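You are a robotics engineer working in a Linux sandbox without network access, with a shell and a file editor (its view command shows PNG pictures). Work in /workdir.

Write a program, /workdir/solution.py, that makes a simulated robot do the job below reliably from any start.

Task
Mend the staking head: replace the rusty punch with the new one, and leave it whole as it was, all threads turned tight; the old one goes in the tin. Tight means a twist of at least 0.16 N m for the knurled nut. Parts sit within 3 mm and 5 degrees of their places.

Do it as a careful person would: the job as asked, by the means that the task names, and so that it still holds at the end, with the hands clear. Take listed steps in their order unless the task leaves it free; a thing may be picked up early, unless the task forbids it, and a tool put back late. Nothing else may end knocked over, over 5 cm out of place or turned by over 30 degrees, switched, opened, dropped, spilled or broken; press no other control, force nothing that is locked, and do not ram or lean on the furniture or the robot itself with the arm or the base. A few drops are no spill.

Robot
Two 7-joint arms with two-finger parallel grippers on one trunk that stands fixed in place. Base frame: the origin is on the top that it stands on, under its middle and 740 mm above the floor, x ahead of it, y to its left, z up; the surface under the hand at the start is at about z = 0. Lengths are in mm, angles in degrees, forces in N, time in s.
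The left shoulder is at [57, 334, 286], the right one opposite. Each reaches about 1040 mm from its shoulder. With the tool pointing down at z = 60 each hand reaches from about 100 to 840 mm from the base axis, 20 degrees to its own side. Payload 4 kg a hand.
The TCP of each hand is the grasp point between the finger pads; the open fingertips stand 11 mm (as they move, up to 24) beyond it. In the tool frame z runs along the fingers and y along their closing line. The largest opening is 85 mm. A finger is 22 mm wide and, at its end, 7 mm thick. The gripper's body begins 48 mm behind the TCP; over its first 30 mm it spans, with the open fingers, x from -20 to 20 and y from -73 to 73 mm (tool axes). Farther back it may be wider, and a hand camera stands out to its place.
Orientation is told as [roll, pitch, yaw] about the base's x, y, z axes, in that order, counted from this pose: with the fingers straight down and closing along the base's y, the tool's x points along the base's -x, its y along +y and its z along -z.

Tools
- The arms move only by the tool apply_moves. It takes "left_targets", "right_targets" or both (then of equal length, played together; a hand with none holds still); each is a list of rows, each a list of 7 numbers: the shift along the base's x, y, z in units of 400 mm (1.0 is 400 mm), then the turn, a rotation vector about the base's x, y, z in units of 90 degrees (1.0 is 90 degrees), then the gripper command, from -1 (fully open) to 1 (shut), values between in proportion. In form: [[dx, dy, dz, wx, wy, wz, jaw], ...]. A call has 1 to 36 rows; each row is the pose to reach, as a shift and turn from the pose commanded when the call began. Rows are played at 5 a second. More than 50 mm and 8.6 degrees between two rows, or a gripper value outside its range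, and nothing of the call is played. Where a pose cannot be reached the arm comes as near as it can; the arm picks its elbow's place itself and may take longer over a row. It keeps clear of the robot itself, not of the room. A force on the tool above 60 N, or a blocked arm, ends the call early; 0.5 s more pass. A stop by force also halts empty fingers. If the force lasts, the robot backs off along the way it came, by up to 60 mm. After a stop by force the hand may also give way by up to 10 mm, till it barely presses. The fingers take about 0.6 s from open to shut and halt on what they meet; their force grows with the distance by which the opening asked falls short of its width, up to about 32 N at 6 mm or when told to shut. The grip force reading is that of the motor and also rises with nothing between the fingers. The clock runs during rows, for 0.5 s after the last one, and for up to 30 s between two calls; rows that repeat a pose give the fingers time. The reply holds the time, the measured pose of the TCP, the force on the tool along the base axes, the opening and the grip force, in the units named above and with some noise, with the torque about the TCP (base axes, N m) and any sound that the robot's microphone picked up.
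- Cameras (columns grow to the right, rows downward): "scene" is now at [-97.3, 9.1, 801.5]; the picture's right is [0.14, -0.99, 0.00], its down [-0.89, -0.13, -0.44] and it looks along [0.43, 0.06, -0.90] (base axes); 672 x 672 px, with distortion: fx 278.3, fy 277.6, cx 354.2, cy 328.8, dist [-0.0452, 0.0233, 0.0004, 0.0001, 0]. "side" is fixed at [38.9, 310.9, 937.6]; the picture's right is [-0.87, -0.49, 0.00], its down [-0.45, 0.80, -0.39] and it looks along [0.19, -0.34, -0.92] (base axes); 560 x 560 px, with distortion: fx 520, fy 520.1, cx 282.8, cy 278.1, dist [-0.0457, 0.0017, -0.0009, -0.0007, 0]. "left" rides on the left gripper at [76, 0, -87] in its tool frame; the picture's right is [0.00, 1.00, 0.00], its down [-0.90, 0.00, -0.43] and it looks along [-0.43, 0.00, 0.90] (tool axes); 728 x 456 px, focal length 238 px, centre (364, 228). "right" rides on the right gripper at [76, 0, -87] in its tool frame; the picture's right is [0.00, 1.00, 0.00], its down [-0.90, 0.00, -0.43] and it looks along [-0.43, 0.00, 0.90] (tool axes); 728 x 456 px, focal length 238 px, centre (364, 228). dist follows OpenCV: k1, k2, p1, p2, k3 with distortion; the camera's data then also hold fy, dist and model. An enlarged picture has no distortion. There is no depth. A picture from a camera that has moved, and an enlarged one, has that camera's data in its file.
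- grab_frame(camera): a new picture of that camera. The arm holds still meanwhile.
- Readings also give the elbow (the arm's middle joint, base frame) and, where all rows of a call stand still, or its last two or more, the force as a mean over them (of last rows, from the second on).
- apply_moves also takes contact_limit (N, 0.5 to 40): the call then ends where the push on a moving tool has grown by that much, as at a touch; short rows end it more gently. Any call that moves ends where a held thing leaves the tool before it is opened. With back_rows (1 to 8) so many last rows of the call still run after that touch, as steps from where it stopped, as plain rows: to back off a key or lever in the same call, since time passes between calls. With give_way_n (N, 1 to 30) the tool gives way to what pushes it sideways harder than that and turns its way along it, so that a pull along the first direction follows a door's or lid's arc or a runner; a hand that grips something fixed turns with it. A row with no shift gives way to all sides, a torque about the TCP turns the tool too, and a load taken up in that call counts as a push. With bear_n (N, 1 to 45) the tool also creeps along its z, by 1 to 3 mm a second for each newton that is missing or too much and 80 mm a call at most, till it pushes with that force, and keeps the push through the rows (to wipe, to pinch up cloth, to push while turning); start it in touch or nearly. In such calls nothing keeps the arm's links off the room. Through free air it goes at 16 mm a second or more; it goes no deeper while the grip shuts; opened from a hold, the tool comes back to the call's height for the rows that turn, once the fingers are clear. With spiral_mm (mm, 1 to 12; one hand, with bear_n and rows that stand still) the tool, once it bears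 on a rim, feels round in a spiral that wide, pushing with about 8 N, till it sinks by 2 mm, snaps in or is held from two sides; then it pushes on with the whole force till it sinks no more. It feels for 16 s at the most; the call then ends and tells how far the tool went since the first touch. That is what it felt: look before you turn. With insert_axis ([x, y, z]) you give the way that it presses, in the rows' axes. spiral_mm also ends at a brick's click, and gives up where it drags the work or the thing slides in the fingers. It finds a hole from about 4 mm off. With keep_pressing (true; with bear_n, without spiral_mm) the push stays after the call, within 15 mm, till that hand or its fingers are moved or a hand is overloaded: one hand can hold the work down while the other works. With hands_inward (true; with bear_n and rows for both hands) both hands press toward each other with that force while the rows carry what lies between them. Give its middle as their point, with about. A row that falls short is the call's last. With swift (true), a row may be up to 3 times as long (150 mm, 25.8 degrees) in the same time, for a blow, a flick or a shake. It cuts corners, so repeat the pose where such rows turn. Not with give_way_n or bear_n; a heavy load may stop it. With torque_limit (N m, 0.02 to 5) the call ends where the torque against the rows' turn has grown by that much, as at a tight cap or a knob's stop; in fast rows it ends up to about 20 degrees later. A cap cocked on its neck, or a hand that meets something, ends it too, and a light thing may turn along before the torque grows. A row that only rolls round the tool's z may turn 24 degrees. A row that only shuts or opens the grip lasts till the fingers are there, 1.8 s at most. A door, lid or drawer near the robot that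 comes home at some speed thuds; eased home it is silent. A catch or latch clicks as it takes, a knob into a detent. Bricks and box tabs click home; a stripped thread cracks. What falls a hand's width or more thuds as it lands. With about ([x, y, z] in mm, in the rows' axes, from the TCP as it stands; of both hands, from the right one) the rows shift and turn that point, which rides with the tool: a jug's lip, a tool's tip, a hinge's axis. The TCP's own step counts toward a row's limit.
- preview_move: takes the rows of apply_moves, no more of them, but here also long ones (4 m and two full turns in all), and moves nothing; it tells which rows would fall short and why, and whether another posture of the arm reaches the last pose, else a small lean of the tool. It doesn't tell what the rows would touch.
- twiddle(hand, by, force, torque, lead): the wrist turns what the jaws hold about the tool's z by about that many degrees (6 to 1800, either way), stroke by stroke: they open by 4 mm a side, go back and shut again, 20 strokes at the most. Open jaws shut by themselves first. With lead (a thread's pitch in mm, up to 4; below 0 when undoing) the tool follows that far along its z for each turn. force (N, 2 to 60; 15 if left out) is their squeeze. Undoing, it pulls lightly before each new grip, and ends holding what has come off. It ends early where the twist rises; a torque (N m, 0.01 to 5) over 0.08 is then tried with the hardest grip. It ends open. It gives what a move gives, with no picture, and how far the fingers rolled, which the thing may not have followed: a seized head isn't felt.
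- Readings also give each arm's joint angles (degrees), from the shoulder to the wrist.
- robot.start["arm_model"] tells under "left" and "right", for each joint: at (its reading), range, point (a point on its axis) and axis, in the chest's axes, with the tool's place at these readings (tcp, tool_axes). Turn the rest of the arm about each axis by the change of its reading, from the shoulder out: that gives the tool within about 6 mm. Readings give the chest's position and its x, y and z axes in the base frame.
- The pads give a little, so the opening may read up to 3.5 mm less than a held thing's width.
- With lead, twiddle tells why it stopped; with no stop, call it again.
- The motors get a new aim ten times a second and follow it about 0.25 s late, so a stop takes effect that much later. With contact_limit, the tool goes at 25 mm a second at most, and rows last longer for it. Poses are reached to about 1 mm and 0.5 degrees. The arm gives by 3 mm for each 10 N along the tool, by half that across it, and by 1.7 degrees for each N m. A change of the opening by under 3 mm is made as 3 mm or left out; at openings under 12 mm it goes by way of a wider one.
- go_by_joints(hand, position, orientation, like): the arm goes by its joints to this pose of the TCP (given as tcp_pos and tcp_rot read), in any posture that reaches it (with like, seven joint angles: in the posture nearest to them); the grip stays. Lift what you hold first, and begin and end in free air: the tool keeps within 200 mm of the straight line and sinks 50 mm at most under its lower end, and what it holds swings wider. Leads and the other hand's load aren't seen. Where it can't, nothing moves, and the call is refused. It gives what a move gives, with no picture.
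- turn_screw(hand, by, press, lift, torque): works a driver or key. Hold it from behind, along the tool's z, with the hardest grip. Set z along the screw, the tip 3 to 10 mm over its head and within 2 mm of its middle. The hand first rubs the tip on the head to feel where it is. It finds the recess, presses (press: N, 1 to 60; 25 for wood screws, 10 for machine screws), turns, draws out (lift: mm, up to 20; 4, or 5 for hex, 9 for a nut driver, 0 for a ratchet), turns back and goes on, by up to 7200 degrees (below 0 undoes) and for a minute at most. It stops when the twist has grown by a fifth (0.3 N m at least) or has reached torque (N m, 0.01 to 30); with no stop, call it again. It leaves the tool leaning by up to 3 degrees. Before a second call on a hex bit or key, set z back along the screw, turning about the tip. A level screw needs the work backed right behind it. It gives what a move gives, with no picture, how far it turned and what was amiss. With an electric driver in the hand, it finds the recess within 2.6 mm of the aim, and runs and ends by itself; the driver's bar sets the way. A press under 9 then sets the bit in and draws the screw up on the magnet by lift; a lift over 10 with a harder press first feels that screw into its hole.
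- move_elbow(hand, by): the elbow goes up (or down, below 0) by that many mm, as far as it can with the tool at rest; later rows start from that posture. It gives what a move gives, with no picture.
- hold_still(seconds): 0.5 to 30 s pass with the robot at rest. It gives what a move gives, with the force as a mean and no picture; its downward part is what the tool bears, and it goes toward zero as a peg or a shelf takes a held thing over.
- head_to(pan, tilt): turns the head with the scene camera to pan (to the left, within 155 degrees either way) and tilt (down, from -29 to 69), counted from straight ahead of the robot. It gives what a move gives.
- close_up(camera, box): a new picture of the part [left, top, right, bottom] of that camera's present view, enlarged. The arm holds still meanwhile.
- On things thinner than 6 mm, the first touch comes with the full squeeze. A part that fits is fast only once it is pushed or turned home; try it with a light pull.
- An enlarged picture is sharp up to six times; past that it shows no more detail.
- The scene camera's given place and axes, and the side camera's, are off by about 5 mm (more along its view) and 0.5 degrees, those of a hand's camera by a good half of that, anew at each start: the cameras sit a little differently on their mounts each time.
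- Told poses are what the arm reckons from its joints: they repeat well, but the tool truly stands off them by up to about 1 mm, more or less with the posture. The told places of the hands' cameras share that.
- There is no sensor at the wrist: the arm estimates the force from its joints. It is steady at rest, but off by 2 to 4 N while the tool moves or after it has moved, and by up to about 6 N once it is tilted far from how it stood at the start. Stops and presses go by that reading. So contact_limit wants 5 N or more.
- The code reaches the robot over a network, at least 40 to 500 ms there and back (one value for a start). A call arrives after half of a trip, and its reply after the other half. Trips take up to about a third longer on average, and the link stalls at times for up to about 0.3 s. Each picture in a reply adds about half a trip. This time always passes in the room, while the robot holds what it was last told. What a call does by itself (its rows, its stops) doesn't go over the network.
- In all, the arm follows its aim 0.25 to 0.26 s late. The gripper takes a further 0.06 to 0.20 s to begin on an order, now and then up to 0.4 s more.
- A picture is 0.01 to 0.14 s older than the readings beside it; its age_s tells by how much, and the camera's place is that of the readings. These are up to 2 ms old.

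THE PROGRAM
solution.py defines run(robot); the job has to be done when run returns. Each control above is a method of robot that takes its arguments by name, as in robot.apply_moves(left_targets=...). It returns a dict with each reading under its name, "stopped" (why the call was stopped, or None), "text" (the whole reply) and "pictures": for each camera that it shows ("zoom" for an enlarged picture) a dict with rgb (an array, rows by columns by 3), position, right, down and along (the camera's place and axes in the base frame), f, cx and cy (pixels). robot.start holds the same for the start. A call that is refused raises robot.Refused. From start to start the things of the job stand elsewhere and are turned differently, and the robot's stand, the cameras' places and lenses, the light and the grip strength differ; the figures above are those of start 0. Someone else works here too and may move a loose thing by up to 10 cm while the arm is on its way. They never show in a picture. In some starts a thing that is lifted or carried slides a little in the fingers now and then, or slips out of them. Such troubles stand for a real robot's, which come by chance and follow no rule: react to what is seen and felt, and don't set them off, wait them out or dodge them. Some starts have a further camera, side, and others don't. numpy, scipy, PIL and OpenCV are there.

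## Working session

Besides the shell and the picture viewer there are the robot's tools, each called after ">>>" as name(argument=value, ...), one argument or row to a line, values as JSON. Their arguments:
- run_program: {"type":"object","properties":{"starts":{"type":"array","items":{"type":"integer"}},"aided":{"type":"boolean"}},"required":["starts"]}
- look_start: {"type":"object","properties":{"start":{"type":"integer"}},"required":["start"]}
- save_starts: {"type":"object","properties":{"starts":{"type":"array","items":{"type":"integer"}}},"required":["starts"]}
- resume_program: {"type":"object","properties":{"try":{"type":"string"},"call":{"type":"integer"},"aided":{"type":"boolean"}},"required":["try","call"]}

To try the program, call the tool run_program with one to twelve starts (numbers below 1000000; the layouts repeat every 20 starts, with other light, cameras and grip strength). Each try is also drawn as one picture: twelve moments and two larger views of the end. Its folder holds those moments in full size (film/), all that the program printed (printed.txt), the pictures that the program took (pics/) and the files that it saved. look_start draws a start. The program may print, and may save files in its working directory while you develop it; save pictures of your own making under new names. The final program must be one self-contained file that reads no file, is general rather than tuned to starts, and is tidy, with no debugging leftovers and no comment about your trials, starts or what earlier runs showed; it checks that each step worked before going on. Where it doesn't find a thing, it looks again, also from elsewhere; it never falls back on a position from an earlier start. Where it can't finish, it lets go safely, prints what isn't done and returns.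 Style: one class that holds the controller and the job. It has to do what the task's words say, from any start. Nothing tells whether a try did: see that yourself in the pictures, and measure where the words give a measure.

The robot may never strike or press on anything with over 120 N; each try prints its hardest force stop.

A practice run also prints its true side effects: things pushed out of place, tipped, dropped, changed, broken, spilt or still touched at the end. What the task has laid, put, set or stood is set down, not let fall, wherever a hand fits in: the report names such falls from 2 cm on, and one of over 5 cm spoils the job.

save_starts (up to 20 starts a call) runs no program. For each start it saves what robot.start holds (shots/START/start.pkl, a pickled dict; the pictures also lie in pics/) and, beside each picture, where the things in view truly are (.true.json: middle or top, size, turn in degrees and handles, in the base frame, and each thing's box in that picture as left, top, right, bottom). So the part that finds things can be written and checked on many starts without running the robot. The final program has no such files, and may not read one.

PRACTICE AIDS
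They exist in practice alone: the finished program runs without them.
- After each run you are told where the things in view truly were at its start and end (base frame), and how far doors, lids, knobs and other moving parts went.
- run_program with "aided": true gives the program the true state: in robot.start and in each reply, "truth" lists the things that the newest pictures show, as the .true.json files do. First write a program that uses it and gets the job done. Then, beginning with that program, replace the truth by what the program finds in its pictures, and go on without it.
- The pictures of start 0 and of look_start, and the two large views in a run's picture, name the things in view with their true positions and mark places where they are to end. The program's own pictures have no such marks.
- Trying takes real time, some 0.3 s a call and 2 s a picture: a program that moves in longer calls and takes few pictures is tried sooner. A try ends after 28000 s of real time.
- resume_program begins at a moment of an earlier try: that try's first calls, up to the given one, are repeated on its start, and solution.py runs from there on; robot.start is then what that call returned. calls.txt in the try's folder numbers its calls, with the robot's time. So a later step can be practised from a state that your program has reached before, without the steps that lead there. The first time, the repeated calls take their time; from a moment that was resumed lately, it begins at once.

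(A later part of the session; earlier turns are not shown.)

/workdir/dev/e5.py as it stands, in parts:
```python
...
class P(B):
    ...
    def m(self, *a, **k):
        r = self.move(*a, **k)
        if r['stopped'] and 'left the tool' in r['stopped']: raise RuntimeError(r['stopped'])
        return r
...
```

>>> run_program(
  starts=[1,2,4],
  aided=true,
)

```text
start 1: the program ran to its end; ended at 538 s after 248 calls; force stops 0; side effects: none; picture: runs/007_start1/film.png
truly, at the start (base frame, mm): staking head middle [227.0, 15.0, 52.0], turned -43.0 degrees; new punch middle [205.0, -161.0, 30.0], turned -80.0 degrees; guard cap middle [227.0, 15.0, 108.0], turned -43.0 degrees; tin top [231.0, 238.0, 4.0], turned -106.0 degrees; blue air hose middle [493.0, 390.0, 4.0]; staking head leaflet middle [540.0, 43.0, 133.0], turned -84.0 degrees; blue hose plug middle [471.0, 502.0, 7.0], turned 180.0 degrees; blue hose plug middle [515.0, 502.0, 7.0], turned -180.0 degrees; punch block middle [197.0, -162.0, 8.0], turned -80.0 degrees; blue hose plug middle [557.0, 502.0, 7.0], turned -180.0 degrees; tin middle [231.0, 238.0, 13.0], turned -106.0 degrees; black air hose middle [493.0, -345.0, 4.0]
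truly, at the end (base frame, mm): staking head middle [227.0, 15.0, 52.0], turned -43.0 degrees; new punch middle [227.0, 15.0, 118.0], turned -67.0 degrees; brass collar middle [39.0, 149.0, 6.0], turned -39.0 degrees; guard cap middle [227.0, 15.0, 108.0], turned -43.0 degrees; rusty punch middle [230.0, 237.0, 28.0], turned -34.0 degrees; tin top [231.0, 238.0, 4.0], turned -106.0 degrees; black hose plug middle [471.0, -457.0, 7.0], turned 0.0 degrees; blue hose plug middle [471.0, 502.0, 7.0], turned 180.0 degrees; black hose plug middle [515.0, -457.0, 7.0], turned 0.0 degrees; blue hose plug middle [515.0, 502.0, 7.0], turned -180.0 degrees; blue air hose middle [493.0, 390.0, 4.0]; black air hose middle [493.0, -345.0, 4.0]; black hose plug middle [557.0, -457.0, 7.0], turned 0.0 degrees; blue hose plug middle [557.0, 502.0, 7.0], turned -180.0 degrees
 p [227.4, 15.5, 209.9] r [0.1, 0.2, -116.0] cmd [227.  15. 210.] F [2.3, -0.6, -1.5] T [0.21, 0.35, 0.09] w 44.7 g 40.7 J [59.9, 16.6, -5.3, 106.3, 1.9, 57.1, -1.9] stop None ["right joints allow a turn about the tool's z of: [220.0, -250.0]"]
238 trim t 516.7 p [226.1, 14.3, 209.5] r [0.1, 0.2, -116.0] cmd [226.6  14.5 210.1] F [0.6, 1.6, 0.2] T [-0.18, 0.08, -0.03] w 44.7 g 41.2 J [59.9, 16.4, -5.3, 106.6, 1.9, 57.0, -2.0] stop None ["right joints allow a turn about the tool's z of: [220.0, -250.0]"]
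239 trim t 517.7 p [227.2, 15.6, 210.5] r [0.1, 0.2, -116.0] cmd [227.5  15.2 210.6] F [1.7, 2.5, -0.5] T [-0.33, 0.1, 0.02] w 44.7 g 40.7 J [59.9, 16.5, -5.3, 106.2, 1.9, 57.2, -1.9] stop None ["right joints allow a turn about the tool's z of: [220.0, -250.0]"]
241 insert t 523.3 p [227.5, 15.2, 166.0] r [0.1, 0.1, -115.9] cmd [227.5  15.2 166.3] F [1.1, 1.9, 0.5] T [-0.34, 0.08, 0.08] w 44.7 g 40.4 J [59.9, 20.4, -5.3, 110.5, 2.6, 49.1, -2.5] stop None ["right joints allow a turn about the tool's z of: [220.0, -250.0]"]
242 insert t 528.6 p [227.1, 15.0, 130.1] r [0.0, 0.2, -115.9] cmd [227.5  15.2 122. ] F [-0.3, -4.7, 18.1] T [-0.26, 0.3, 0.01] w 44.7 g 41.2 J [61.5, 23.9, -3.2, 113.5, 1.9, 42.4, -1.8] stop None ["right joints allow a turn about the tool's z of: [220.0, -240.0]", 'heard: snap']
{'name': 'guard cap', 'centre': [227.0, 15.0, 108.0], 'size': [45.0, 45.0, 84.0], 'yaw': -43.0, 'tilt': 0, 'foot_top_z': [66.0, 150.0]}
244  t 530.9 p [227.0, 14.9, 130.1] r [0.0, 0.2, -115.9] cmd [227.5  15.2 122. ] F [2.0, 0.3, -0.5] T [-0.19, 0.23, 0.01] w 70.7 g 0.0 J [61.5, 23.8, -3.2, 113.6, 2.0, 42.4, -1.9] stop None ["right joints allow a turn about the tool's z of: [220.0, -240.0]"]
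245  t 532.2 p [226.9, 14.9, 187.4] r [0.0, 0.3, -115.9] cmd [227.5  15.2 187. ] F [1.0, 1.0, -0.7] T [-0.23, 0.06, -0.04] w 70.7 g 0.0 J [60.9, 18.2, -3.9, 108.8, 1.6, 52.8, -1.5] stop None ["right joints allow a turn about the tool's z of: [220.0, -250.0]"]
247  t 534.0 p [227.2, 14.8, 340.2] r [0.0, 0.4, -115.9] cmd [227.5  15.2 340. ] F [0.9, 1.8, 0.4] T [-0.31, -0.11, 0.08] w 85.3 g 0.1 J [59.8, 9.8, -5.1, 89.5, 0.9, 80.3, -0.9] stop None ["right joints allow a turn about the tool's z of: [180.0, -180.0]"]
248  t 538.1 p [379.5, -469.4, 379.9] r [0.0, 0.1, 156.5] cmd [ 380. -470.  380.] F [0.9, 0.5, -2.0] T [-0.13, 0.06, -0.11] w 85.3 g 0.1 J [15.4, 4.7, 43.6, 89.3, -3.3, 87.2, 4.8] stop None ["right joints allow a turn about the tool's z of: [230.0, -170.0]"]
END 538.1

start 2: the program ran to its end; ended at 478 s after 242 calls; force stops 0; side effects: none; picture: runs/007_start2/film.png
truly, at the start (base frame, mm): staking head middle [213.0, 82.0, 52.0], turned 7.0 degrees; new punch middle [84.0, 229.0, 30.0], turned 78.0 degrees; guard cap middle [213.0, 82.0, 108.0], turned 7.0 degrees; tin top [104.0, -111.0, 4.0], turned 81.0 degrees; tin middle [104.0, -111.0, 13.0], turned 81.0 degrees
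truly, at the end (base frame, mm): staking head middle [213.0, 82.0, 52.0], turned 7.0 degrees; new punch middle [84.0, 229.0, 30.0], turned 78.0 degrees; brass collar middle [214.0, 83.0, 110.0], turned -1.0 degrees; knurled nut middle [213.0, 82.0, 120.0], turned 180.0 degrees; guard cap middle [213.0, 82.0, 108.0], turned 8.0 degrees; rusty punch middle [103.0, -111.0, 28.0], turned -4.0 degrees; tin top [104.0, -111.0, 4.0], turned 81.0 degrees
.6 215.1] F [-0.6, 0.2, 0.7] T [-0.03, -0.11, 0.17] w 43.9 g 43.2 J [59.0, 23.7, -14.8, 95.3, 6.8, 61.8, -6.1] stop None ["right joints allow a turn about the tool's z of: [210.0, -240.0]"]
233  t 457.8 p [213.1, 82.3, 210.0] r [0.1, 0.1, -110.2] cmd [213.  82. 210.] F [-0.2, 0.7, 0.9] T [0.0, -0.11, 0.24] w 43.9 g 44.0 J [59.1, 24.1, -14.8, 95.7, 6.9, 61.0, -6.2] stop None ["right joints allow a turn about the tool's z of: [210.0, -240.0]"]
235 insert t 463.4 p [212.8, 82.0, 165.9] r [0.1, 0.0, -110.2] cmd [213.  82. 166.] F [-0.4, -0.7, 0.4] T [0.17, -0.08, 0.12] w 43.9 g 43.3 J [59.5, 27.3, -14.3, 99.9, 8.2, 53.8, -7.3] stop None ["right joints allow a turn about the tool's z of: [210.0, -230.0]"]
236 insert t 468.8 p [213.1, 81.1, 130.0] r [0.0, -0.1, -110.2] cmd [213.  82. 122.] F [-0.4, -0.2, 2.4] T [-0.14, -0.06, 0.18] w 43.9 g 43.9 J [60.0, 30.5, -13.7, 102.6, 9.3, 48.1, -8.3] stop stopped in row 22 (right hand): the force on the tool changed by as much as was asked; the commanded pose now lies on the row's line, as far along as the tool got ["right joints allow a turn about the tool's z of: [210.0, -230.0]", 'heard: snap', "stopped in row 22 (right hand): the force on the tool changed by as much as was asked; the commanded pose now lies on the row's line, as far along as the tool got"]
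{'name': 'guard cap', 'centre': [213.0, 82.0, 108.0], 'size': [45.0, 45.0, 84.0], 'yaw': 8.0, 'tilt': 0, 'foot_top_z': [66.0, 150.0]}
238  t 470.7 p [213.2, 82.2, 130.2] r [0.0, -0.1, -110.2] cmd [213.1  81.1 130. ] F [-0.7, 0.4, 1.1] T [-0.02, -0.08, 0.25] w 70.3 g 0.2 J [60.0, 30.6, -13.7, 102.4, 9.3, 48.2, -8.3] stop None ["right joints allow a turn about the tool's z of: [210.0, -230.0]"]
239  t 471.9 p [213.3, 81.9, 195.4] r [0.0, 0.0, -110.2] cmd [213.1  81.1 195. ] F [-0.1, -1.3, -0.8] T [0.26, 0.05, 0.11] w 70.3 g 0.1 J [58.9, 25.1, -15.1, 97.1, 7.5, 58.7, -6.7] stop None ["right joints allow a turn about the tool's z of: [210.0, -240.0]"]
241  t 473.8 p [212.3, 81.5, 340.5] r [0.0, 0.0, -110.2] cmd [213.1  81.1 340. ] F [0.4, 0.1, -1.4] T [-0.01, 0.18, 0.0] w 85.2 g 0.1 J [58.1, 18.5, -16.5, 78.9, 5.2, 83.4, -4.6] stop None ["right joints allow a turn about the tool's z of: [180.0, -230.0]"]
242  t 477.6 p [379.1, -470.7, 379.5] r [-0.2, 0.0, 155.9] cmd [ 380. -470.  380.] F [-0.2, -0.4, -0.1] T [0.14, -0.11, 0.16] w 85.2 g 0.1 J [4.3, 4.5, 31.6, 89.0, -2.6, 87.2, 3.2] stop None ["right joints allow a turn about the tool's z of: [180.0, -170.0]"]
END 477.6

start 4: the program ran to its end; ended at 507 s after 246 calls; force stops 0; side effects: none; picture: runs/007_start4/film.png
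truly, at the start (base frame, mm): staking head middle [136.0, -117.0, 52.0], turned -121.0 degrees; new punch middle [200.0, -270.0, 30.0], turned -97.0 degrees; guard cap middle [136.0, -117.0, 108.0], turned -121.0 degrees; tin top [192.0, 125.0, 4.0], turned -99.0 degrees; staking head leaflet middle [518.0, -107.0, 133.0], turned -95.0 degrees; black air hose middle [493.0, -445.0, 4.0]; black hose plug middle [471.0, -557.0, 7.0], turned 0.0 degrees; black hose plug middle [515.0, -557.0, 7.0], turned 0.0 degrees; black hose plug middle [557.0, -557.0, 7.0], turned 0.0 degrees; punch block middle [192.0, -269.0, 8.0], turned -97.0 degrees; tin middle [192.0, 125.0, 13.0], turned -99.0 degrees
truly, at the end (base frame, mm): staking head middle [136.0, -117.0, 52.0], turned -121.0 degrees; new punch middle [135.0, -117.0, 118.0], turned -164.0 degrees; knurled nut middle [136.0, -117.0, 115.0], turned -117.0 degrees; guard cap middle [136.0, -117.0, 108.0], turned -121.0 degrees; rusty punch middle [192.0, 125.0, 28.0], turned -118.0 degrees; tin top [192.0, 125.0, 4.0], turned -99.0 degrees; blue hose plug middle [471.0, 402.0, 7.0], turned 180.0 degrees; black air hose middle [493.0, -445.0, 4.0]; black hose plug middle [471.0, -557.0, 7.0], turned 0.0 degrees; blue hose plug middle [515.0, 402.0, 7.0], turned -180.0 degrees; black hose plug middle [515.0, -557.0, 7.0], turned 0.0 degrees; blue hose plug middle [557.0, 402.0, 7.0], turned -180.0 degrees; black hose plug middle [557.0, -557.0, 7.0], turned 0.0 degrees; blue air hose middle [493.0, 290.0, 4.0]
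0.1, 99.4] cmd [ 136. -117.  210.] F [0.4, 0.4, 1.8] T [-0.26, -0.09, 0.13] w 44.9 g 36.5 J [64.6, 27.0, -23.3, 92.5, 11.7, 63.0, -10.3] stop None ["left joints allow a turn about the tool's z of: [230.0, -210.0]"]
236 trim t 486.9 p [135.9, -116.0, 209.7] r [-0.1, -0.1, 99.4] cmd [ 136.  -116.6  209.9] F [1.2, 0.6, 1.1] T [-0.24, -0.03, 0.14] w 44.9 g 36.8 J [64.5, 26.9, -23.3, 92.8, 11.7, 62.9, -10.3] stop None ["left joints allow a turn about the tool's z of: [230.0, -210.0]"]
237 trim t 487.8 p [136.0, -117.4, 209.8] r [-0.1, -0.1, 99.4] cmd [ 136.1 -117.6  210.2] F [1.4, 2.5, 0.7] T [-0.47, -0.02, 0.25] w 44.9 g 36.5 J [64.6, 27.1, -23.2, 92.5, 11.7, 63.0, -10.3] stop None ["left joints allow a turn about the tool's z of: [230.0, -210.0]"]
239 insert t 493.2 p [136.2, -117.5, 166.0] r [-0.1, -0.2, 99.4] cmd [ 136.1 -117.6  166.1] F [0.5, -0.2, 2.0] T [0.03, -0.03, -0.09] w 44.9 g 36.3 J [65.3, 30.2, -22.3, 96.5, 13.4, 56.0, -11.7] stop None ["left joints allow a turn about the tool's z of: [230.0, -210.0]"]
240 insert t 498.4 p [135.9, -117.8, 129.6] r [0.1, -0.1, 99.4] cmd [ 136.1 -117.6  122. ] F [3.0, 5.4, 19.5] T [0.08, 0.67, 0.12] w 44.9 g 36.6 J [65.9, 33.2, -21.3, 99.3, 14.8, 50.3, -12.9] stop None ["left joints allow a turn about the tool's z of: [230.0, -210.0]", 'heard: snap']
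{'name': 'guard cap', 'centre': [136.0, -117.0, 108.0], 'size': [45.0, 45.0, 84.0], 'yaw': -121.0, 'tilt': 0, 'foot_top_z': [66.0, 150.0]}
242  t 500.5 p [135.9, -117.8, 129.6] r [0.1, -0.1, 99.4] cmd [ 136.1 -117.6  122. ] F [3.2, -0.2, 2.6] T [-0.03, 0.44, 0.11] w 70.8 g 0.2 J [65.9, 33.2, -21.3, 99.4, 14.9, 50.3, -12.9] stop None ["left joints allow a turn about the tool's z of: [230.0, -210.0]"]
243  t 501.6 p [135.7, -116.9, 186.8] r [0.1, 0.0, 99.4] cmd [ 136.1 -117.6  187. ] F [1.3, 0.7, 0.3] T [-0.14, 0.11, 0.03] w 70.4 g 0.1 J [64.6, 28.5, -23.0, 95.0, 12.5, 59.0, -10.9] stop None ["left joints allow a turn about the tool's z of: [230.0, -210.0]"]
245  t 503.2 p [135.9, -117.4, 339.7] r [0.1, 0.1, 99.4] cmd [ 136.1 -117.6  340. ] F [1.2, 1.0, 0.5] T [-0.12, 0.08, 0.0] w 85.1 g 0.1 J [63.8, 21.5, -25.0, 75.9, 8.8, 84.4, -7.4] stop None ["left joints allow a turn about the tool's z of: [220.0, -180.0]"]
246  t 507.2 p [379.8, 470.4, 379.7] r [0.3, -0.2, -156.7] cmd [380. 470. 380.] F [0.8, -0.4, 1.3] T [-0.17, 0.0, 0.02] w 85.1 g 0.1 J [3.8, 4.7, 31.3, 88.7, -2.8, 87.5, 4.1] stop None ["left joints allow a turn about the tool's z of: [170.0, -180.0]"]
END 507.2
```

```bash
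cd /workdir; ls runs
```

```text
002_start0
003_start0
004_start0
005_start0
006_start0
007_start1
007_start2
007_start4
```

```bash
cd /workdir; for s in 1 2 4; do echo "== $s"; grep -n -E 'spot| tw |in hand|insert|^\{|reach|heard|down' runs/007_start$s/printed.txt | sed -e 's/\["\(right\|left\) joints allow[^"]*"//' -e 's/the force on the tool changed by as much as was asked; the commanded pose now lies on the row.s line, as far along as the tool got/TOUCH/g' -e "s/'size': \[[^]]*\], //" -e 's/ J \[[^]]*\]//' | cut -c1-330; done
```

```text
== 1
23:spot (np.float64(12.197572480865919), array([330., -80.]))
24:spot (np.float64(12.197572480865919), array([330., 110.]))
25:spot (np.float64(12.141049143479378), array([130., 120.]))
33:42  t 72.5 p [226.9, 14.3, 214.8] r [0.0, -0.1, -115.8] cmd [227.2  14.5 215.2] F [1.1, 0.3, -2.4] T [-0.25, 0.01, -0.06] w 44.7 g 40.7 stop None , 'heard: pop']
36:47 down t 80.8 p [330.6, -79.9, 64.7] r [0.1, -0.1, 133.1] cmd [330. -80.  52.] F [0.4, 0.2, 0.6] T [-0.07, 0.0, 0.06] w 44.7 g 40.6 stop stopped in row 8 (right hand): TOUCH , "stopped in row 8 (right hand): TOUCH"]
46:61 tw t 157.8 p [227.5, 15.0, 126.4] r [-0.3, 0.3, 103.4] cmd [227.5  15.  126.4] F [-0.5, 0.3, -1.2] T [-0.08, -0.27, 0.0] w 45.2 g 0.0 stop None ['fingers rolled: -760.0', 'strokes: 5']
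47:62 tw t 209.2 p [227.5, 14.4, 132.8] r [0.3, 0.2, 103.4] cmd [227.5  14.4 132.8] F [0.5, 1.0, -2.4] T [-0.17, 0.05, -0.24] w 28.9 g 41.0 stop it has come off its thread and is still held ['fingers rolled: -540.0', 'strokes: 4', 'stopped: it has come off its thread and is still held']
53:70 down t 225.8 p [330.4, 110.4, 26.6] r [0.0, -0.2, -121.3] cmd [330. 110.  13.] F [-0.8, -0.6, 1.2] T [-0.01, -0.3, -0.11] w 28.9 g 41.1 stop stopped in row 9 (right hand): TOUCH , "stopped in row 9 (right hand): TOUCH"]
68:91 down t 248.7 p [130.0, 120.0, 25.6] r [0.1, 0.0, -98.9] cmd [130.  120.   13.5] F [-1.0, 0.6, 0.5] T [-0.2, -0.25, 0.07] w 16.1 g 40.9 stop stopped in row 8 (right hand): TOUCH , "stopped in row 8 (right hand): TOUCH"]
83:112 down t 272.9 p [230.9, 238.4, 40.9] r [0.0, 0.0, -107.0] cmd [231. 238.  29.] F [-0.2, -0.1, 0.1] T [0.19, -0.14, 0.1] w 9.6 g 40.5 stop stopped in row 9 (right hand): TOUCH , "stopped in row 9 (right hand): TOUCH"]
100:in hand {'name': 'new punch', 'centre': [214.0, 41.0, 158.0], 'yaw': -70.0, 'tilt': 0, 'foot_top_z': [133.0, 182.0]} [213.7  41.2 170.6]
107:144 insert t 316.7 p [227.3, 15.0, 130.8] r [0.1, -0.2, 117.6] cmd [226.   15.5 126. ] F [-2.6, -0.8, 2.4] T [0.06, -0.46, 0.17] w 9.9 g 40.8 stop stopped in row 10 (left hand): TOUCH , "stopped in row 10 (left hand): TOUCH"]
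108:{'name': 'new punch', 'centre': [227.0, 15.0, 118.0], 'yaw': -70.0, 'tilt': 0, 'foot_top_z': [94.0, 142.0]}
125:in hand {'name': 'brass collar', 'centre': [39.0, 149.0, 6.0], 'yaw': -39.0, 'tilt': 0, 'foot_top_z': [0.0, 11.0]} [213.7 -12.6 185.1]
132:176 insert t 362.1 p [401.4, -146.9, 138.7] r [-0.1, 0.0, -115.4] cmd [ 401.9 -146.3  138. ] F [1.4, 1.3, -0.4] T [-0.36, 0.1, 0.0] w 0.0 g 33.1 stop None ]
133:{'name': 'brass collar', 'centre': [39.0, 149.0, 6.0], 'yaw': -39.0, 'tilt': 0, 'foot_top_z': [0.0, 11.0]}
149:in hand {'name': 'knurled nut', 'centre': [214.0, -12.0, 179.0], 'yaw': -55.0, 'tilt': 0, 'foot_top_z': [160.0, 197.0]} [213.1 -12.8 185.6]
156:207 insert t 398.9 p [227.0, 14.5, 126.3] r [-0.2, 0.0, -115.2] cmd [227.2  15.3 120. ] F [0.3, 0.6, -0.2] T [-0.27, -0.17, 0.08] w 28.9 g 40.7 stop stopped in row 26 (right hand): TOUCH , "stopped in row 26 (right hand): TOUCH"]
157:{'name': 'knurled nut', 'centre': [227.0, 15.0, 120.0], 'yaw': -55.0, 'tilt': 0, 'foot_top_z': [102.0, 138.0]}
158:209 tw t 462.4 p [227.1, 14.9, 122.6] r [-0.3, -0.1, 44.4] cmd [227.1  14.9 122.6] F [2.4, 1.6, -0.2] T [-0.2, 0.23, 0.13] w 44.5 g 0.0 stop None ['fingers rolled: 920.0', 'strokes: 6']
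159:{'name': 'knurled nut', 'centre': [227.0, 15.0, 116.0], 'yaw': 105.0, 'tilt': 0, 'foot_top_z': [98.0, 134.0]}
160:211 tw t 488.9 p [227.1, 15.2, 122.0] r [0.0, 0.1, 123.6] cmd [227.1  15.2 122. ] F [0.3, 1.4, -2.0] T [-0.2, -0.09, -0.08] w 43.7 g 0.1 stop the twist at the wrist rose to the torque asked for ['fingers rolled: 143.0', 'strokes: 3', 'stopped: the twist at the wrist rose to the torque asked for']
161:{'name': 'knurled nut', 'centre': [227.0, 15.0, 115.0], 'yaw': -55.0, 'tilt': 0, 'foot_top_z': [97.0, 133.0]}
176:in hand {'name': 'guard cap', 'centre': [214.0, -12.0, 192.0], 'yaw': -43.0, 'tilt': 0, 'foot_top_z': [150.0, 235.0]} [213.7 -12.  214.9]
183:241 insert t 523.3 p [227.5, 15.2, 166.0] r [0.1, 0.1, -115.9] cmd [227.5  15.2 166.3] F [1.1, 1.9, 0.5] T [-0.34, 0.08, 0.08] w 44.7 g 40.4 stop None ]
184:242 insert t 528.6 p [227.1, 15.0, 130.1] r [0.0, 0.2, -115.9] cmd [227.5  15.2 122. ] F [-0.3, -4.7, 18.1] T [-0.26, 0.3, 0.01] w 44.7 g 41.2 stop None , 'heard: snap']
185:{'name': 'guard cap', 'centre': [227.0, 15.0, 108.0], 'yaw': -43.0, 'tilt': 0, 'foot_top_z': [66.0, 150.0]}
== 2
22:spot (np.float64(12.187670005138088), array([240., 220.]))
23:spot (np.float64(12.139720293397865), array([230., -60.]))
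24:spot (np.float64(1.968179357524956), array([ 70., 130.]))
32:41  t 68.8 p [213.3, 81.9, 215.1] r [0.0, 0.0, -110.2] cmd [213.5  81.7 215. ] F [0.6, -0.9, -2.4] T [0.13, -0.01, 0.25] w 43.9 g 44.0 stop None , 'heard: pop']
35:46 down t 75.1 p [240.2, 219.9, 64.2] r [0.0, 0.0, -108.3] cmd [240. 220.  52.] F [0.4, 0.1, 1.2] T [0.04, 0.11, 0.19] w 43.9 g 43.3 stop stopped in row 9 (right hand): TOUCH , "stopped in row 9 (right hand): TOUCH"]
45:60 tw t 167.3 p [213.3, 82.3, 126.6] r [0.0, -0.5, 100.1] cmd [213.3  82.3 126.6] F [-0.5, 0.0, -1.0] T [0.07, -0.02, -0.04] w 44.4 g 0.1 stop None ['fingers rolled: -930.0', 'strokes: 6']
46:61 tw t 203.5 p [213.8, 80.0, 132.2] r [0.2, -0.5, 100.0] cmd [213.8  80.  132.2] F [0.7, 1.0, -1.9] T [-0.09, 0.02, -0.06] w 28.8 g 43.8 stop it has come off its thread and is still held ['fingers rolled: -360.0', 'strokes: 3', 'stopped: it has come off its thread and is still held']
52:69 down t 220.9 p [229.5, -60.0, 25.8] r [0.2, -0.1, -137.0] cmd [230. -60.  13.] F [-0.7, -1.1, 0.2] T [0.25, 0.06, 0.18] w 28.8 g 43.4 stop stopped in row 8 (right hand): TOUCH , "stopped in row 8 (right hand): TOUCH"]
67:90 down t 246.0 p [70.0, 129.9, 26.2] r [-0.2, 0.0, -136.2] cmd [ 70.  130.   13.5] F [-0.7, 0.4, 1.0] T [-0.12, -0.16, 0.09] w 15.6 g 43.7 stop stopped in row 8 (right hand): TOUCH , "stopped in row 8 (right hand): TOUCH"]
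83:112 down t 277.7 p [103.4, -110.9, 41.2] r [-0.2, -0.2, 110.9] cmd [ 104. -111.   29.] F [0.4, -1.0, 1.4] T [0.05, -0.06, 0.18] w 10.1 g 43.5 stop stopped in row 9 (left hand): TOUCH , "stopped in row 9 (left hand): TOUCH"]
88:119  t 293.3 p [88.3, 217.9, 216.6] r [-0.1, -0.2, -123.8] cmd [ 84. 229. 215.] F [-0.5, 0.7, 0.5] T [0.0, -0.07, 0.13] w 28.3 g 0.0 stop None ['right hand out of reach, approached as far as the arm can: row 20 (row 20: the arm would meet the other arm; short by 12.0 mm and 1.0 degrees)', "right joints allow a turn about the 
89:120  t 294.2 p [88.7, 217.8, 199.4] r [-0.2, 0.0, -123.8] cmd [ 84. 229.  99.] F [0.2, -0.2, -0.3] T [0.04, -0.05, 0.36] w 28.3 g 0.1 stop None ['right hand out of reach, approached as far as the arm can: row 1 (row 1: the arm would meet the other arm; short by 21.0 mm and 0.0 degrees)', "right joints allow a turn about the t
90:123  t 295.9 p [88.9, 217.6, 199.2] r [-0.2, 0.0, -123.8] cmd [ 84. 229.  84.] F [0.4, -0.2, -0.2] T [0.03, -0.02, 0.35] w 28.3 g 0.1 stop None ['right hand out of reach, approached as far as the arm can: row 1 (row 1: the arm would meet the other arm; short by 15.0 mm and 0.0 degrees)', "right joints allow a turn about the t
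91:124  t 296.9 p [88.9, 217.6, 199.2] r [-0.2, 0.0, -123.8] cmd [ 84. 229.  43.] F [0.3, -0.2, -0.3] T [0.04, -0.03, 0.36] w 28.3 g 0.1 stop None ['right hand out of reach, approached as far as the arm can: row 1 (row 1: the arm would meet the other arm; short by 8.0 mm and 0.0 degrees)', "right joints allow a turn about the to
92:125 trim t 297.9 p [88.9, 217.6, 199.2] r [-0.2, 0.0, -123.8] cmd [  79.1  240.4 -113.2] F [0.2, -0.1, -0.2] T [0.03, -0.06, 0.36] w 28.3 g 0.1 stop None ['right hand out of reach, approached as far as the arm can: row 1 (row 1: the arm would meet the other arm; short by 39.0 mm and 0.0 degrees)', "right joints allow a turn a
93:126 trim t 298.8 p [88.9, 217.6, 199.2] r [-0.2, 0.0, -123.8] cmd [  74.2  251.8 -269.4] F [0.3, -0.1, -0.4] T [0.01, -0.04, 0.36] w 28.3 g 0.1 stop None ['right hand out of reach, approached as far as the arm can: row 1 (row 1: the arm would meet the other arm; short by 39.0 mm and 0.0 degrees)', "right joints allow a turn a
96:131  t 304.7 p [88.1, 217.6, 305.6] r [-0.2, 0.0, -123.8] cmd [ 74.2 251.8 215. ] F [-0.3, 0.2, 0.9] T [-0.03, -0.13, 0.1] w 0.0 g 34.6 stop None ['right hand out of reach, approached as far as the arm can: row 3 (row 3: the arm would meet the other arm; short by 33.0 mm and 0.0 degrees)', "right joints allow a turn about the
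100:in hand {'name': 'new punch', 'centre': [84.0, 229.0, 30.0], 'yaw': 78.0, 'tilt': 0, 'foot_top_z': [6.0, 54.0]} [217.2  19.8 260.1]
107:144 insert t 330.6 p [346.3, -127.6, 216.7] r [0.0, 0.0, -111.9] cmd [331.7 -93.  126. ] F [-0.3, -0.3, 0.5] T [0.16, -0.04, 0.0] w 0.0 g 34.9 stop None ]
108:{'name': 'new punch', 'centre': [84.0, 229.0, 30.0], 'yaw': 78.0, 'tilt': 0, 'foot_top_z': [6.0, 54.0]}
124:in hand {'name': 'brass collar', 'centre': [217.0, 19.0, 255.0], 'yaw': 8.0, 'tilt': 0, 'foot_top_z': [249.0, 261.0]} [216.7  19.4 275.8]
131:175 insert t 371.3 p [212.3, 82.2, 228.5] r [0.0, 0.1, -111.5] cmd [198.2 116.1 138. ] F [0.2, -1.1, -1.8] T [0.22, 0.03, 0.11] w 15.6 g 43.5 stop None ]
132:{'name': 'brass collar', 'centre': [212.0, 82.0, 208.0], 'yaw': 8.0, 'tilt': 0, 'foot_top_z': [203.0, 214.0]}
133:177  t 373.3 p [212.3, 82.2, 228.2] r [0.0, 0.1, -111.5] cmd [198.2 116.1 138. ] F [0.1, -1.1, -1.5] T [0.22, 0.03, 0.12] w 32.4 g 0.1 stop None , 'heard: thud']
148:in hand {'name': 'knurled nut', 'centre': [217.0, 21.0, 267.0], 'yaw': 8.0, 'tilt': 1, 'foot_top_z': [249.0, 286.0]} [216.7  19.2 275. ]
155:206 insert t 409.3 p [212.7, 79.9, 210.7] r [0.1, 0.1, -111.9] cmd [198.1 114.5 120. ] F [0.4, 0.9, -1.5] T [-0.05, -0.01, 0.21] w 28.8 g 43.0 stop None ]
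156:{'name': 'knurled nut', 'centre': [213.0, 81.0, 203.0], 'yaw': 8.0, 'tilt': 1, 'foot_top_z': [184.0, 221.0]}
157:208 tw t 432.5 p [212.7, 79.3, 207.1] r [0.2, -0.2, -121.6] cmd [212.7  79.3 207.1] F [-0.1, -0.7, 0.2] T [0.1, -0.04, 0.2] w 0.0 g 33.9 stop the grip shut on nothing ['fingers rolled: 190.0', 'strokes: 2', 'stopped: the grip shut on nothing']
158:{'name': 'knurled nut', 'centre': [213.0, 82.0, 120.0], 'yaw': 180.0, 'tilt': 0, 'foot_top_z': [102.0, 138.0]}
172:in hand {'name': 'guard cap', 'centre': [203.0, 55.0, 193.0], 'yaw': 7.0, 'tilt': 0, 'foot_top_z': [151.0, 235.0]} [202.1  54.1 215.3]
177:235 insert t 463.4 p [212.8, 82.0, 165.9] r [0.1, 0.0, -110.2] cmd [213.  82. 166.] F [-0.4, -0.7, 0.4] T [0.17, -0.08, 0.12] w 43.9 g 43.3 stop None ]
178:236 insert t 468.8 p [213.1, 81.1, 130.0] r [0.0, -0.1, -110.2] cmd [213.  82. 122.] F [-0.4, -0.2, 2.4] T [-0.14, -0.06, 0.18] w 43.9 g 43.9 stop stopped in row 22 (right hand): TOUCH , 'heard: snap', "stopped in row 22 (right hand): TOUCH"]
179:{'name': 'guard cap', 'centre': [213.0, 82.0, 108.0], 'yaw': 8.0, 'tilt': 0, 'foot_top_z': [66.0, 150.0]}
== 4
22:spot (np.float64(12.185395232008586), array([ 270., -160.]))
23:spot (np.float64(12.181134980173757), array([260., -50.]))
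24:spot (np.float64(10.619817355406283), array([ 310., -250.]))
35:44  t 72.5 p [136.5, -117.0, 215.9] r [-0.1, 0.0, 99.6] cmd [ 136.8 -117.3  214.9] F [1.3, 1.0, 0.8] T [-0.18, 0.23, -0.04] w 44.9 g 36.4 stop None , 'heard: pop']
39:50 down t 79.2 p [270.4, -159.8, 64.4] r [0.2, -0.1, 128.1] cmd [ 270. -160.   52.] F [0.8, -0.6, 2.7] T [0.07, 0.0, 0.05] w 44.9 g 36.5 stop stopped in row 9 (left hand): TOUCH , "stopped in row 9 (left hand): TOUCH"]
49:64 tw t 167.3 p [136.6, -117.4, 126.7] r [-0.2, 0.5, -80.2] cmd [ 136.6 -117.4  126.7] F [0.9, 1.6, 0.6] T [-0.2, 0.0, 0.03] w 44.9 g 0.0 stop None ['fingers rolled: -900.0', 'strokes: 6']
50:65 tw t 203.9 p [136.9, -117.1, 132.6] r [-0.3, 0.1, -70.2] cmd [ 136.9 -117.1  132.6] F [0.9, 2.2, -0.9] T [-0.43, -0.06, -0.07] w 29.7 g 36.4 stop it has come off its thread and is still held ['fingers rolled: -370.0', 'strokes: 3', 'stopped: it has come off its thread and is still held']
55:72 down t 215.6 p [259.8, -49.8, 26.3] r [0.0, -0.1, 177.9] cmd [260. -50.  13.] F [0.0, 0.8, 2.0] T [-0.13, -0.11, 0.13] w 29.7 g 36.3 stop stopped in row 7 (left hand): TOUCH , "stopped in row 7 (left hand): TOUCH"]
68:91 down t 237.2 p [310.3, -250.1, 25.6] r [-0.1, 0.0, 128.3] cmd [ 310.  -250.    13.5] F [1.5, 0.4, 3.0] T [-0.09, 0.11, -0.01] w 16.1 g 36.9 stop stopped in row 9 (left hand): TOUCH , "stopped in row 9 (left hand): TOUCH"]
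84:113 down t 266.9 p [191.4, 124.8, 41.6] r [-0.1, 0.1, -106.4] cmd [192. 125.  29.] F [-1.4, -0.7, 1.0] T [0.1, -0.07, 0.21] w 9.7 g 37.1 stop stopped in row 9 (right hand): TOUCH , "stopped in row 9 (right hand): TOUCH"]
101:in hand {'name': 'new punch', 'centre': [131.0, -87.0, 156.0], 'yaw': -176.0, 'tilt': 0, 'foot_top_z': [132.0, 180.0]} [130.9 -87.7 169.7]
107:144 insert t 306.4 p [136.3, -117.2, 131.1] r [0.0, 0.0, 99.5] cmd [ 136.2 -116.9  126. ] F [1.1, 1.9, 2.9] T [-0.22, -0.03, 0.13] w 9.9 g 36.9 stop stopped in row 10 (left hand): TOUCH , "stopped in row 10 (left hand): TOUCH"]
108:{'name': 'new punch', 'centre': [136.0, -117.0, 118.0], 'yaw': -176.0, 'tilt': 0, 'foot_top_z': [94.0, 142.0]}
124:in hand {'name': 'brass collar', 'centre': [131.0, -88.0, 165.0], 'yaw': -119.0, 'tilt': 0, 'foot_top_z': [160.0, 171.0]} [131.1 -86.7 185. ]
131:175 insert t 336.9 p [136.3, -116.3, 143.3] r [-0.1, 0.4, 99.5] cmd [ 135.7 -115.9  138. ] F [1.9, 1.5, 2.6] T [-0.25, 0.09, 0.14] w 16.1 g 36.6 stop stopped in row 17 (left hand): TOUCH , "stopped in row 17 (left hand): TOUCH"]
132:{'name': 'brass collar', 'centre': [136.0, -117.0, 124.0], 'yaw': -119.0, 'tilt': 0, 'foot_top_z': [118.0, 129.0]}
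148:in hand {'name': 'knurled nut', 'centre': [131.0, -86.0, 178.0], 'yaw': -117.0, 'tilt': 0, 'foot_top_z': [160.0, 196.0]} [130.8 -86.5 185.1]
155:206 insert t 370.7 p [135.7, -117.5, 126.6] r [0.2, -0.2, 100.1] cmd [ 135.6 -118.   120. ] F [1.9, 2.1, 3.2] T [-0.34, 0.22, 0.2] w 29.7 g 36.0 stop stopped in row 25 (left hand): TOUCH , "stopped in row 25 (left hand): TOUCH"]
156:{'name': 'knurled nut', 'centre': [136.0, -117.0, 120.0], 'yaw': -117.0, 'tilt': 0, 'foot_top_z': [102.0, 138.0]}
157:208 tw t 435.1 p [135.7, -118.3, 124.2] r [-0.3, 0.4, -110.6] cmd [ 135.7 -118.3  124.2] F [-0.4, 1.1, 1.5] T [-0.14, -0.28, -0.11] w 44.4 g 0.1 stop None ['fingers rolled: 930.0', 'strokes: 6']
158:{'name': 'knurled nut', 'centre': [136.0, -117.0, 116.0], 'yaw': 38.0, 'tilt': 0, 'foot_top_z': [98.0, 134.0]}
159:210 tw t 461.1 p [135.5, -117.3, 123.8] r [0.0, 0.6, -28.9] cmd [ 135.5 -117.3  123.8] F [2.8, 1.3, 2.2] T [-0.36, 0.23, 0.04] w 43.7 g 0.1 stop the twist at the wrist rose to the torque asked for ['fingers rolled: 143.0', 'strokes: 3', 'stopped: the twist at the wrist rose to the torque asked for']
160:{'name': 'knurled nut', 'centre': [136.0, -117.0, 115.0], 'yaw': -117.0, 'tilt': 0, 'foot_top_z': [97.0, 133.0]}
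174:in hand {'name': 'guard cap', 'centre': [131.0, -87.0, 193.0], 'yaw': -121.0, 'tilt': 0, 'foot_top_z': [151.0, 236.0]} [131.1 -87.4 215.1]
181:239 insert t 493.2 p [136.2, -117.5, 166.0] r [-0.1, -0.2, 99.4] cmd [ 136.1 -117.6  166.1] F [0.5, -0.2, 2.0] T [0.03, -0.03, -0.09] w 44.9 g 36.3 stop None ]
182:240 insert t 498.4 p [135.9, -117.8, 129.6] r [0.1, -0.1, 99.4] cmd [ 136.1 -117.6  122. ] F [3.0, 5.4, 19.5] T [0.08, 0.67, 0.12] w 44.9 g 36.6 stop None , 'heard: snap']
183:{'name': 'guard cap', 'centre': [136.0, -117.0, 108.0], 'yaw': -121.0, 'tilt': 0, 'foot_top_z': [66.0, 150.0]}
```

```bash
cd /workdir; cat > dev/ds.py <<'EOF'
import pickle, cv2, numpy as np, glob
from PIL import Image, ImageDraw
def load(run):
    S = pickle.load(open(f'/workdir/runs/{run}/shots.pkl', 'rb'))
    for s in S:
        s['pic']['rgb'] = cv2.imdecode(s['pic']['rgb'], 1); s['run'] = run
    return S
def mont(ims, cols, sc=1.0, out='/tmp/m.png', labels=None):
    ims = [Image.fromarray(i) for i in ims]
    ims = [i.resize((int(i.width*sc), int(i.height*sc)), Image.LANCZOS) for i in ims]
    w = max(i.width for i in ims); h = max(i.height for i in ims)
    M = Image.new('RGB', (w*cols, h*((len(ims)+cols-1)//cols)))
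    for k, i in enumerate(ims):
        if labels: ImageDraw.Draw(i).text((3, 3), labels[k], fill=(255, 0, 255))
        M.paste(i, ((k % cols)*w, (k//cols)*h))
    M.save(out)
EOF
cd dev; python3 -c "
from ds import *
S=[s for r in ('007_start1','007_start2','007_start4') for s in load(r)]
print([s['tag'] for s in S if s['run']=='007_start4'])
C=[s for s in S if s['tag']=='cal']
C=C[0:3]+C[6:9]+C[15:18]
mont([s['pic']['rgb'] for s in C],3,0.8,labels=[s['run']+s['hand']+str(s['w']) for s in C])
C=[s for s in S if s['tag'] in('scene','scenez')]
mont([s['pic']['rgb'] for s in C[:2]+C[4:6]+C[7:9]],3,0.85,out='/tmp/m2.png')
"
```

```text
['scene', 'scenez', 'cal', 'cal', 'cal', 'cal', 'cal', 'cal', 'wide guard cap', 'look guard cap', 'between guard cap', 'held guard cap', 'held2 guard cap', 'set guard cap', 'wide knurled nut', 'look knurled nut', 'between knurled nut', 'held knurled nut', 'held2 knurled nut', 'set knurled nut', 'wide brass collar', 'look brass collar', 'between brass collar', 'held brass collar', 'held2 brass collar', 'set brass collar', 'wide rusty punch', 'look rusty punch', 'between rusty punch', 'held rusty punch', 'held2 rusty punch', 'set rusty punch', 'scenez', 'wide new punch', 'look new punch', 'between new punch', 'held new punch', 'aim new punch', 'held3 new punch', 'above new punch', 'in new punch', 'done new punch', 'wide brass collar', 'look brass collar', 'between brass collar', 'held brass collar', 'aim brass collar', 'held3 brass collar', 'above brass collar', 'in brass collar', 'done brass collar', 'wide knurled nut', 'look knurled nut', 'between knurled nut', 'held knurled nut', 'aim knurled nut', 'held3 knurled nut', 'above knurled nut', 'in knurled nut', 'tight', 'tight', 'done knurled nut', 'wide guard cap', 'look guard cap', 'between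 guard cap', 'held guard cap', 'aim guard cap', 'held3 guard cap', 'above guard cap', 'in guard cap', 'done guard cap']
```

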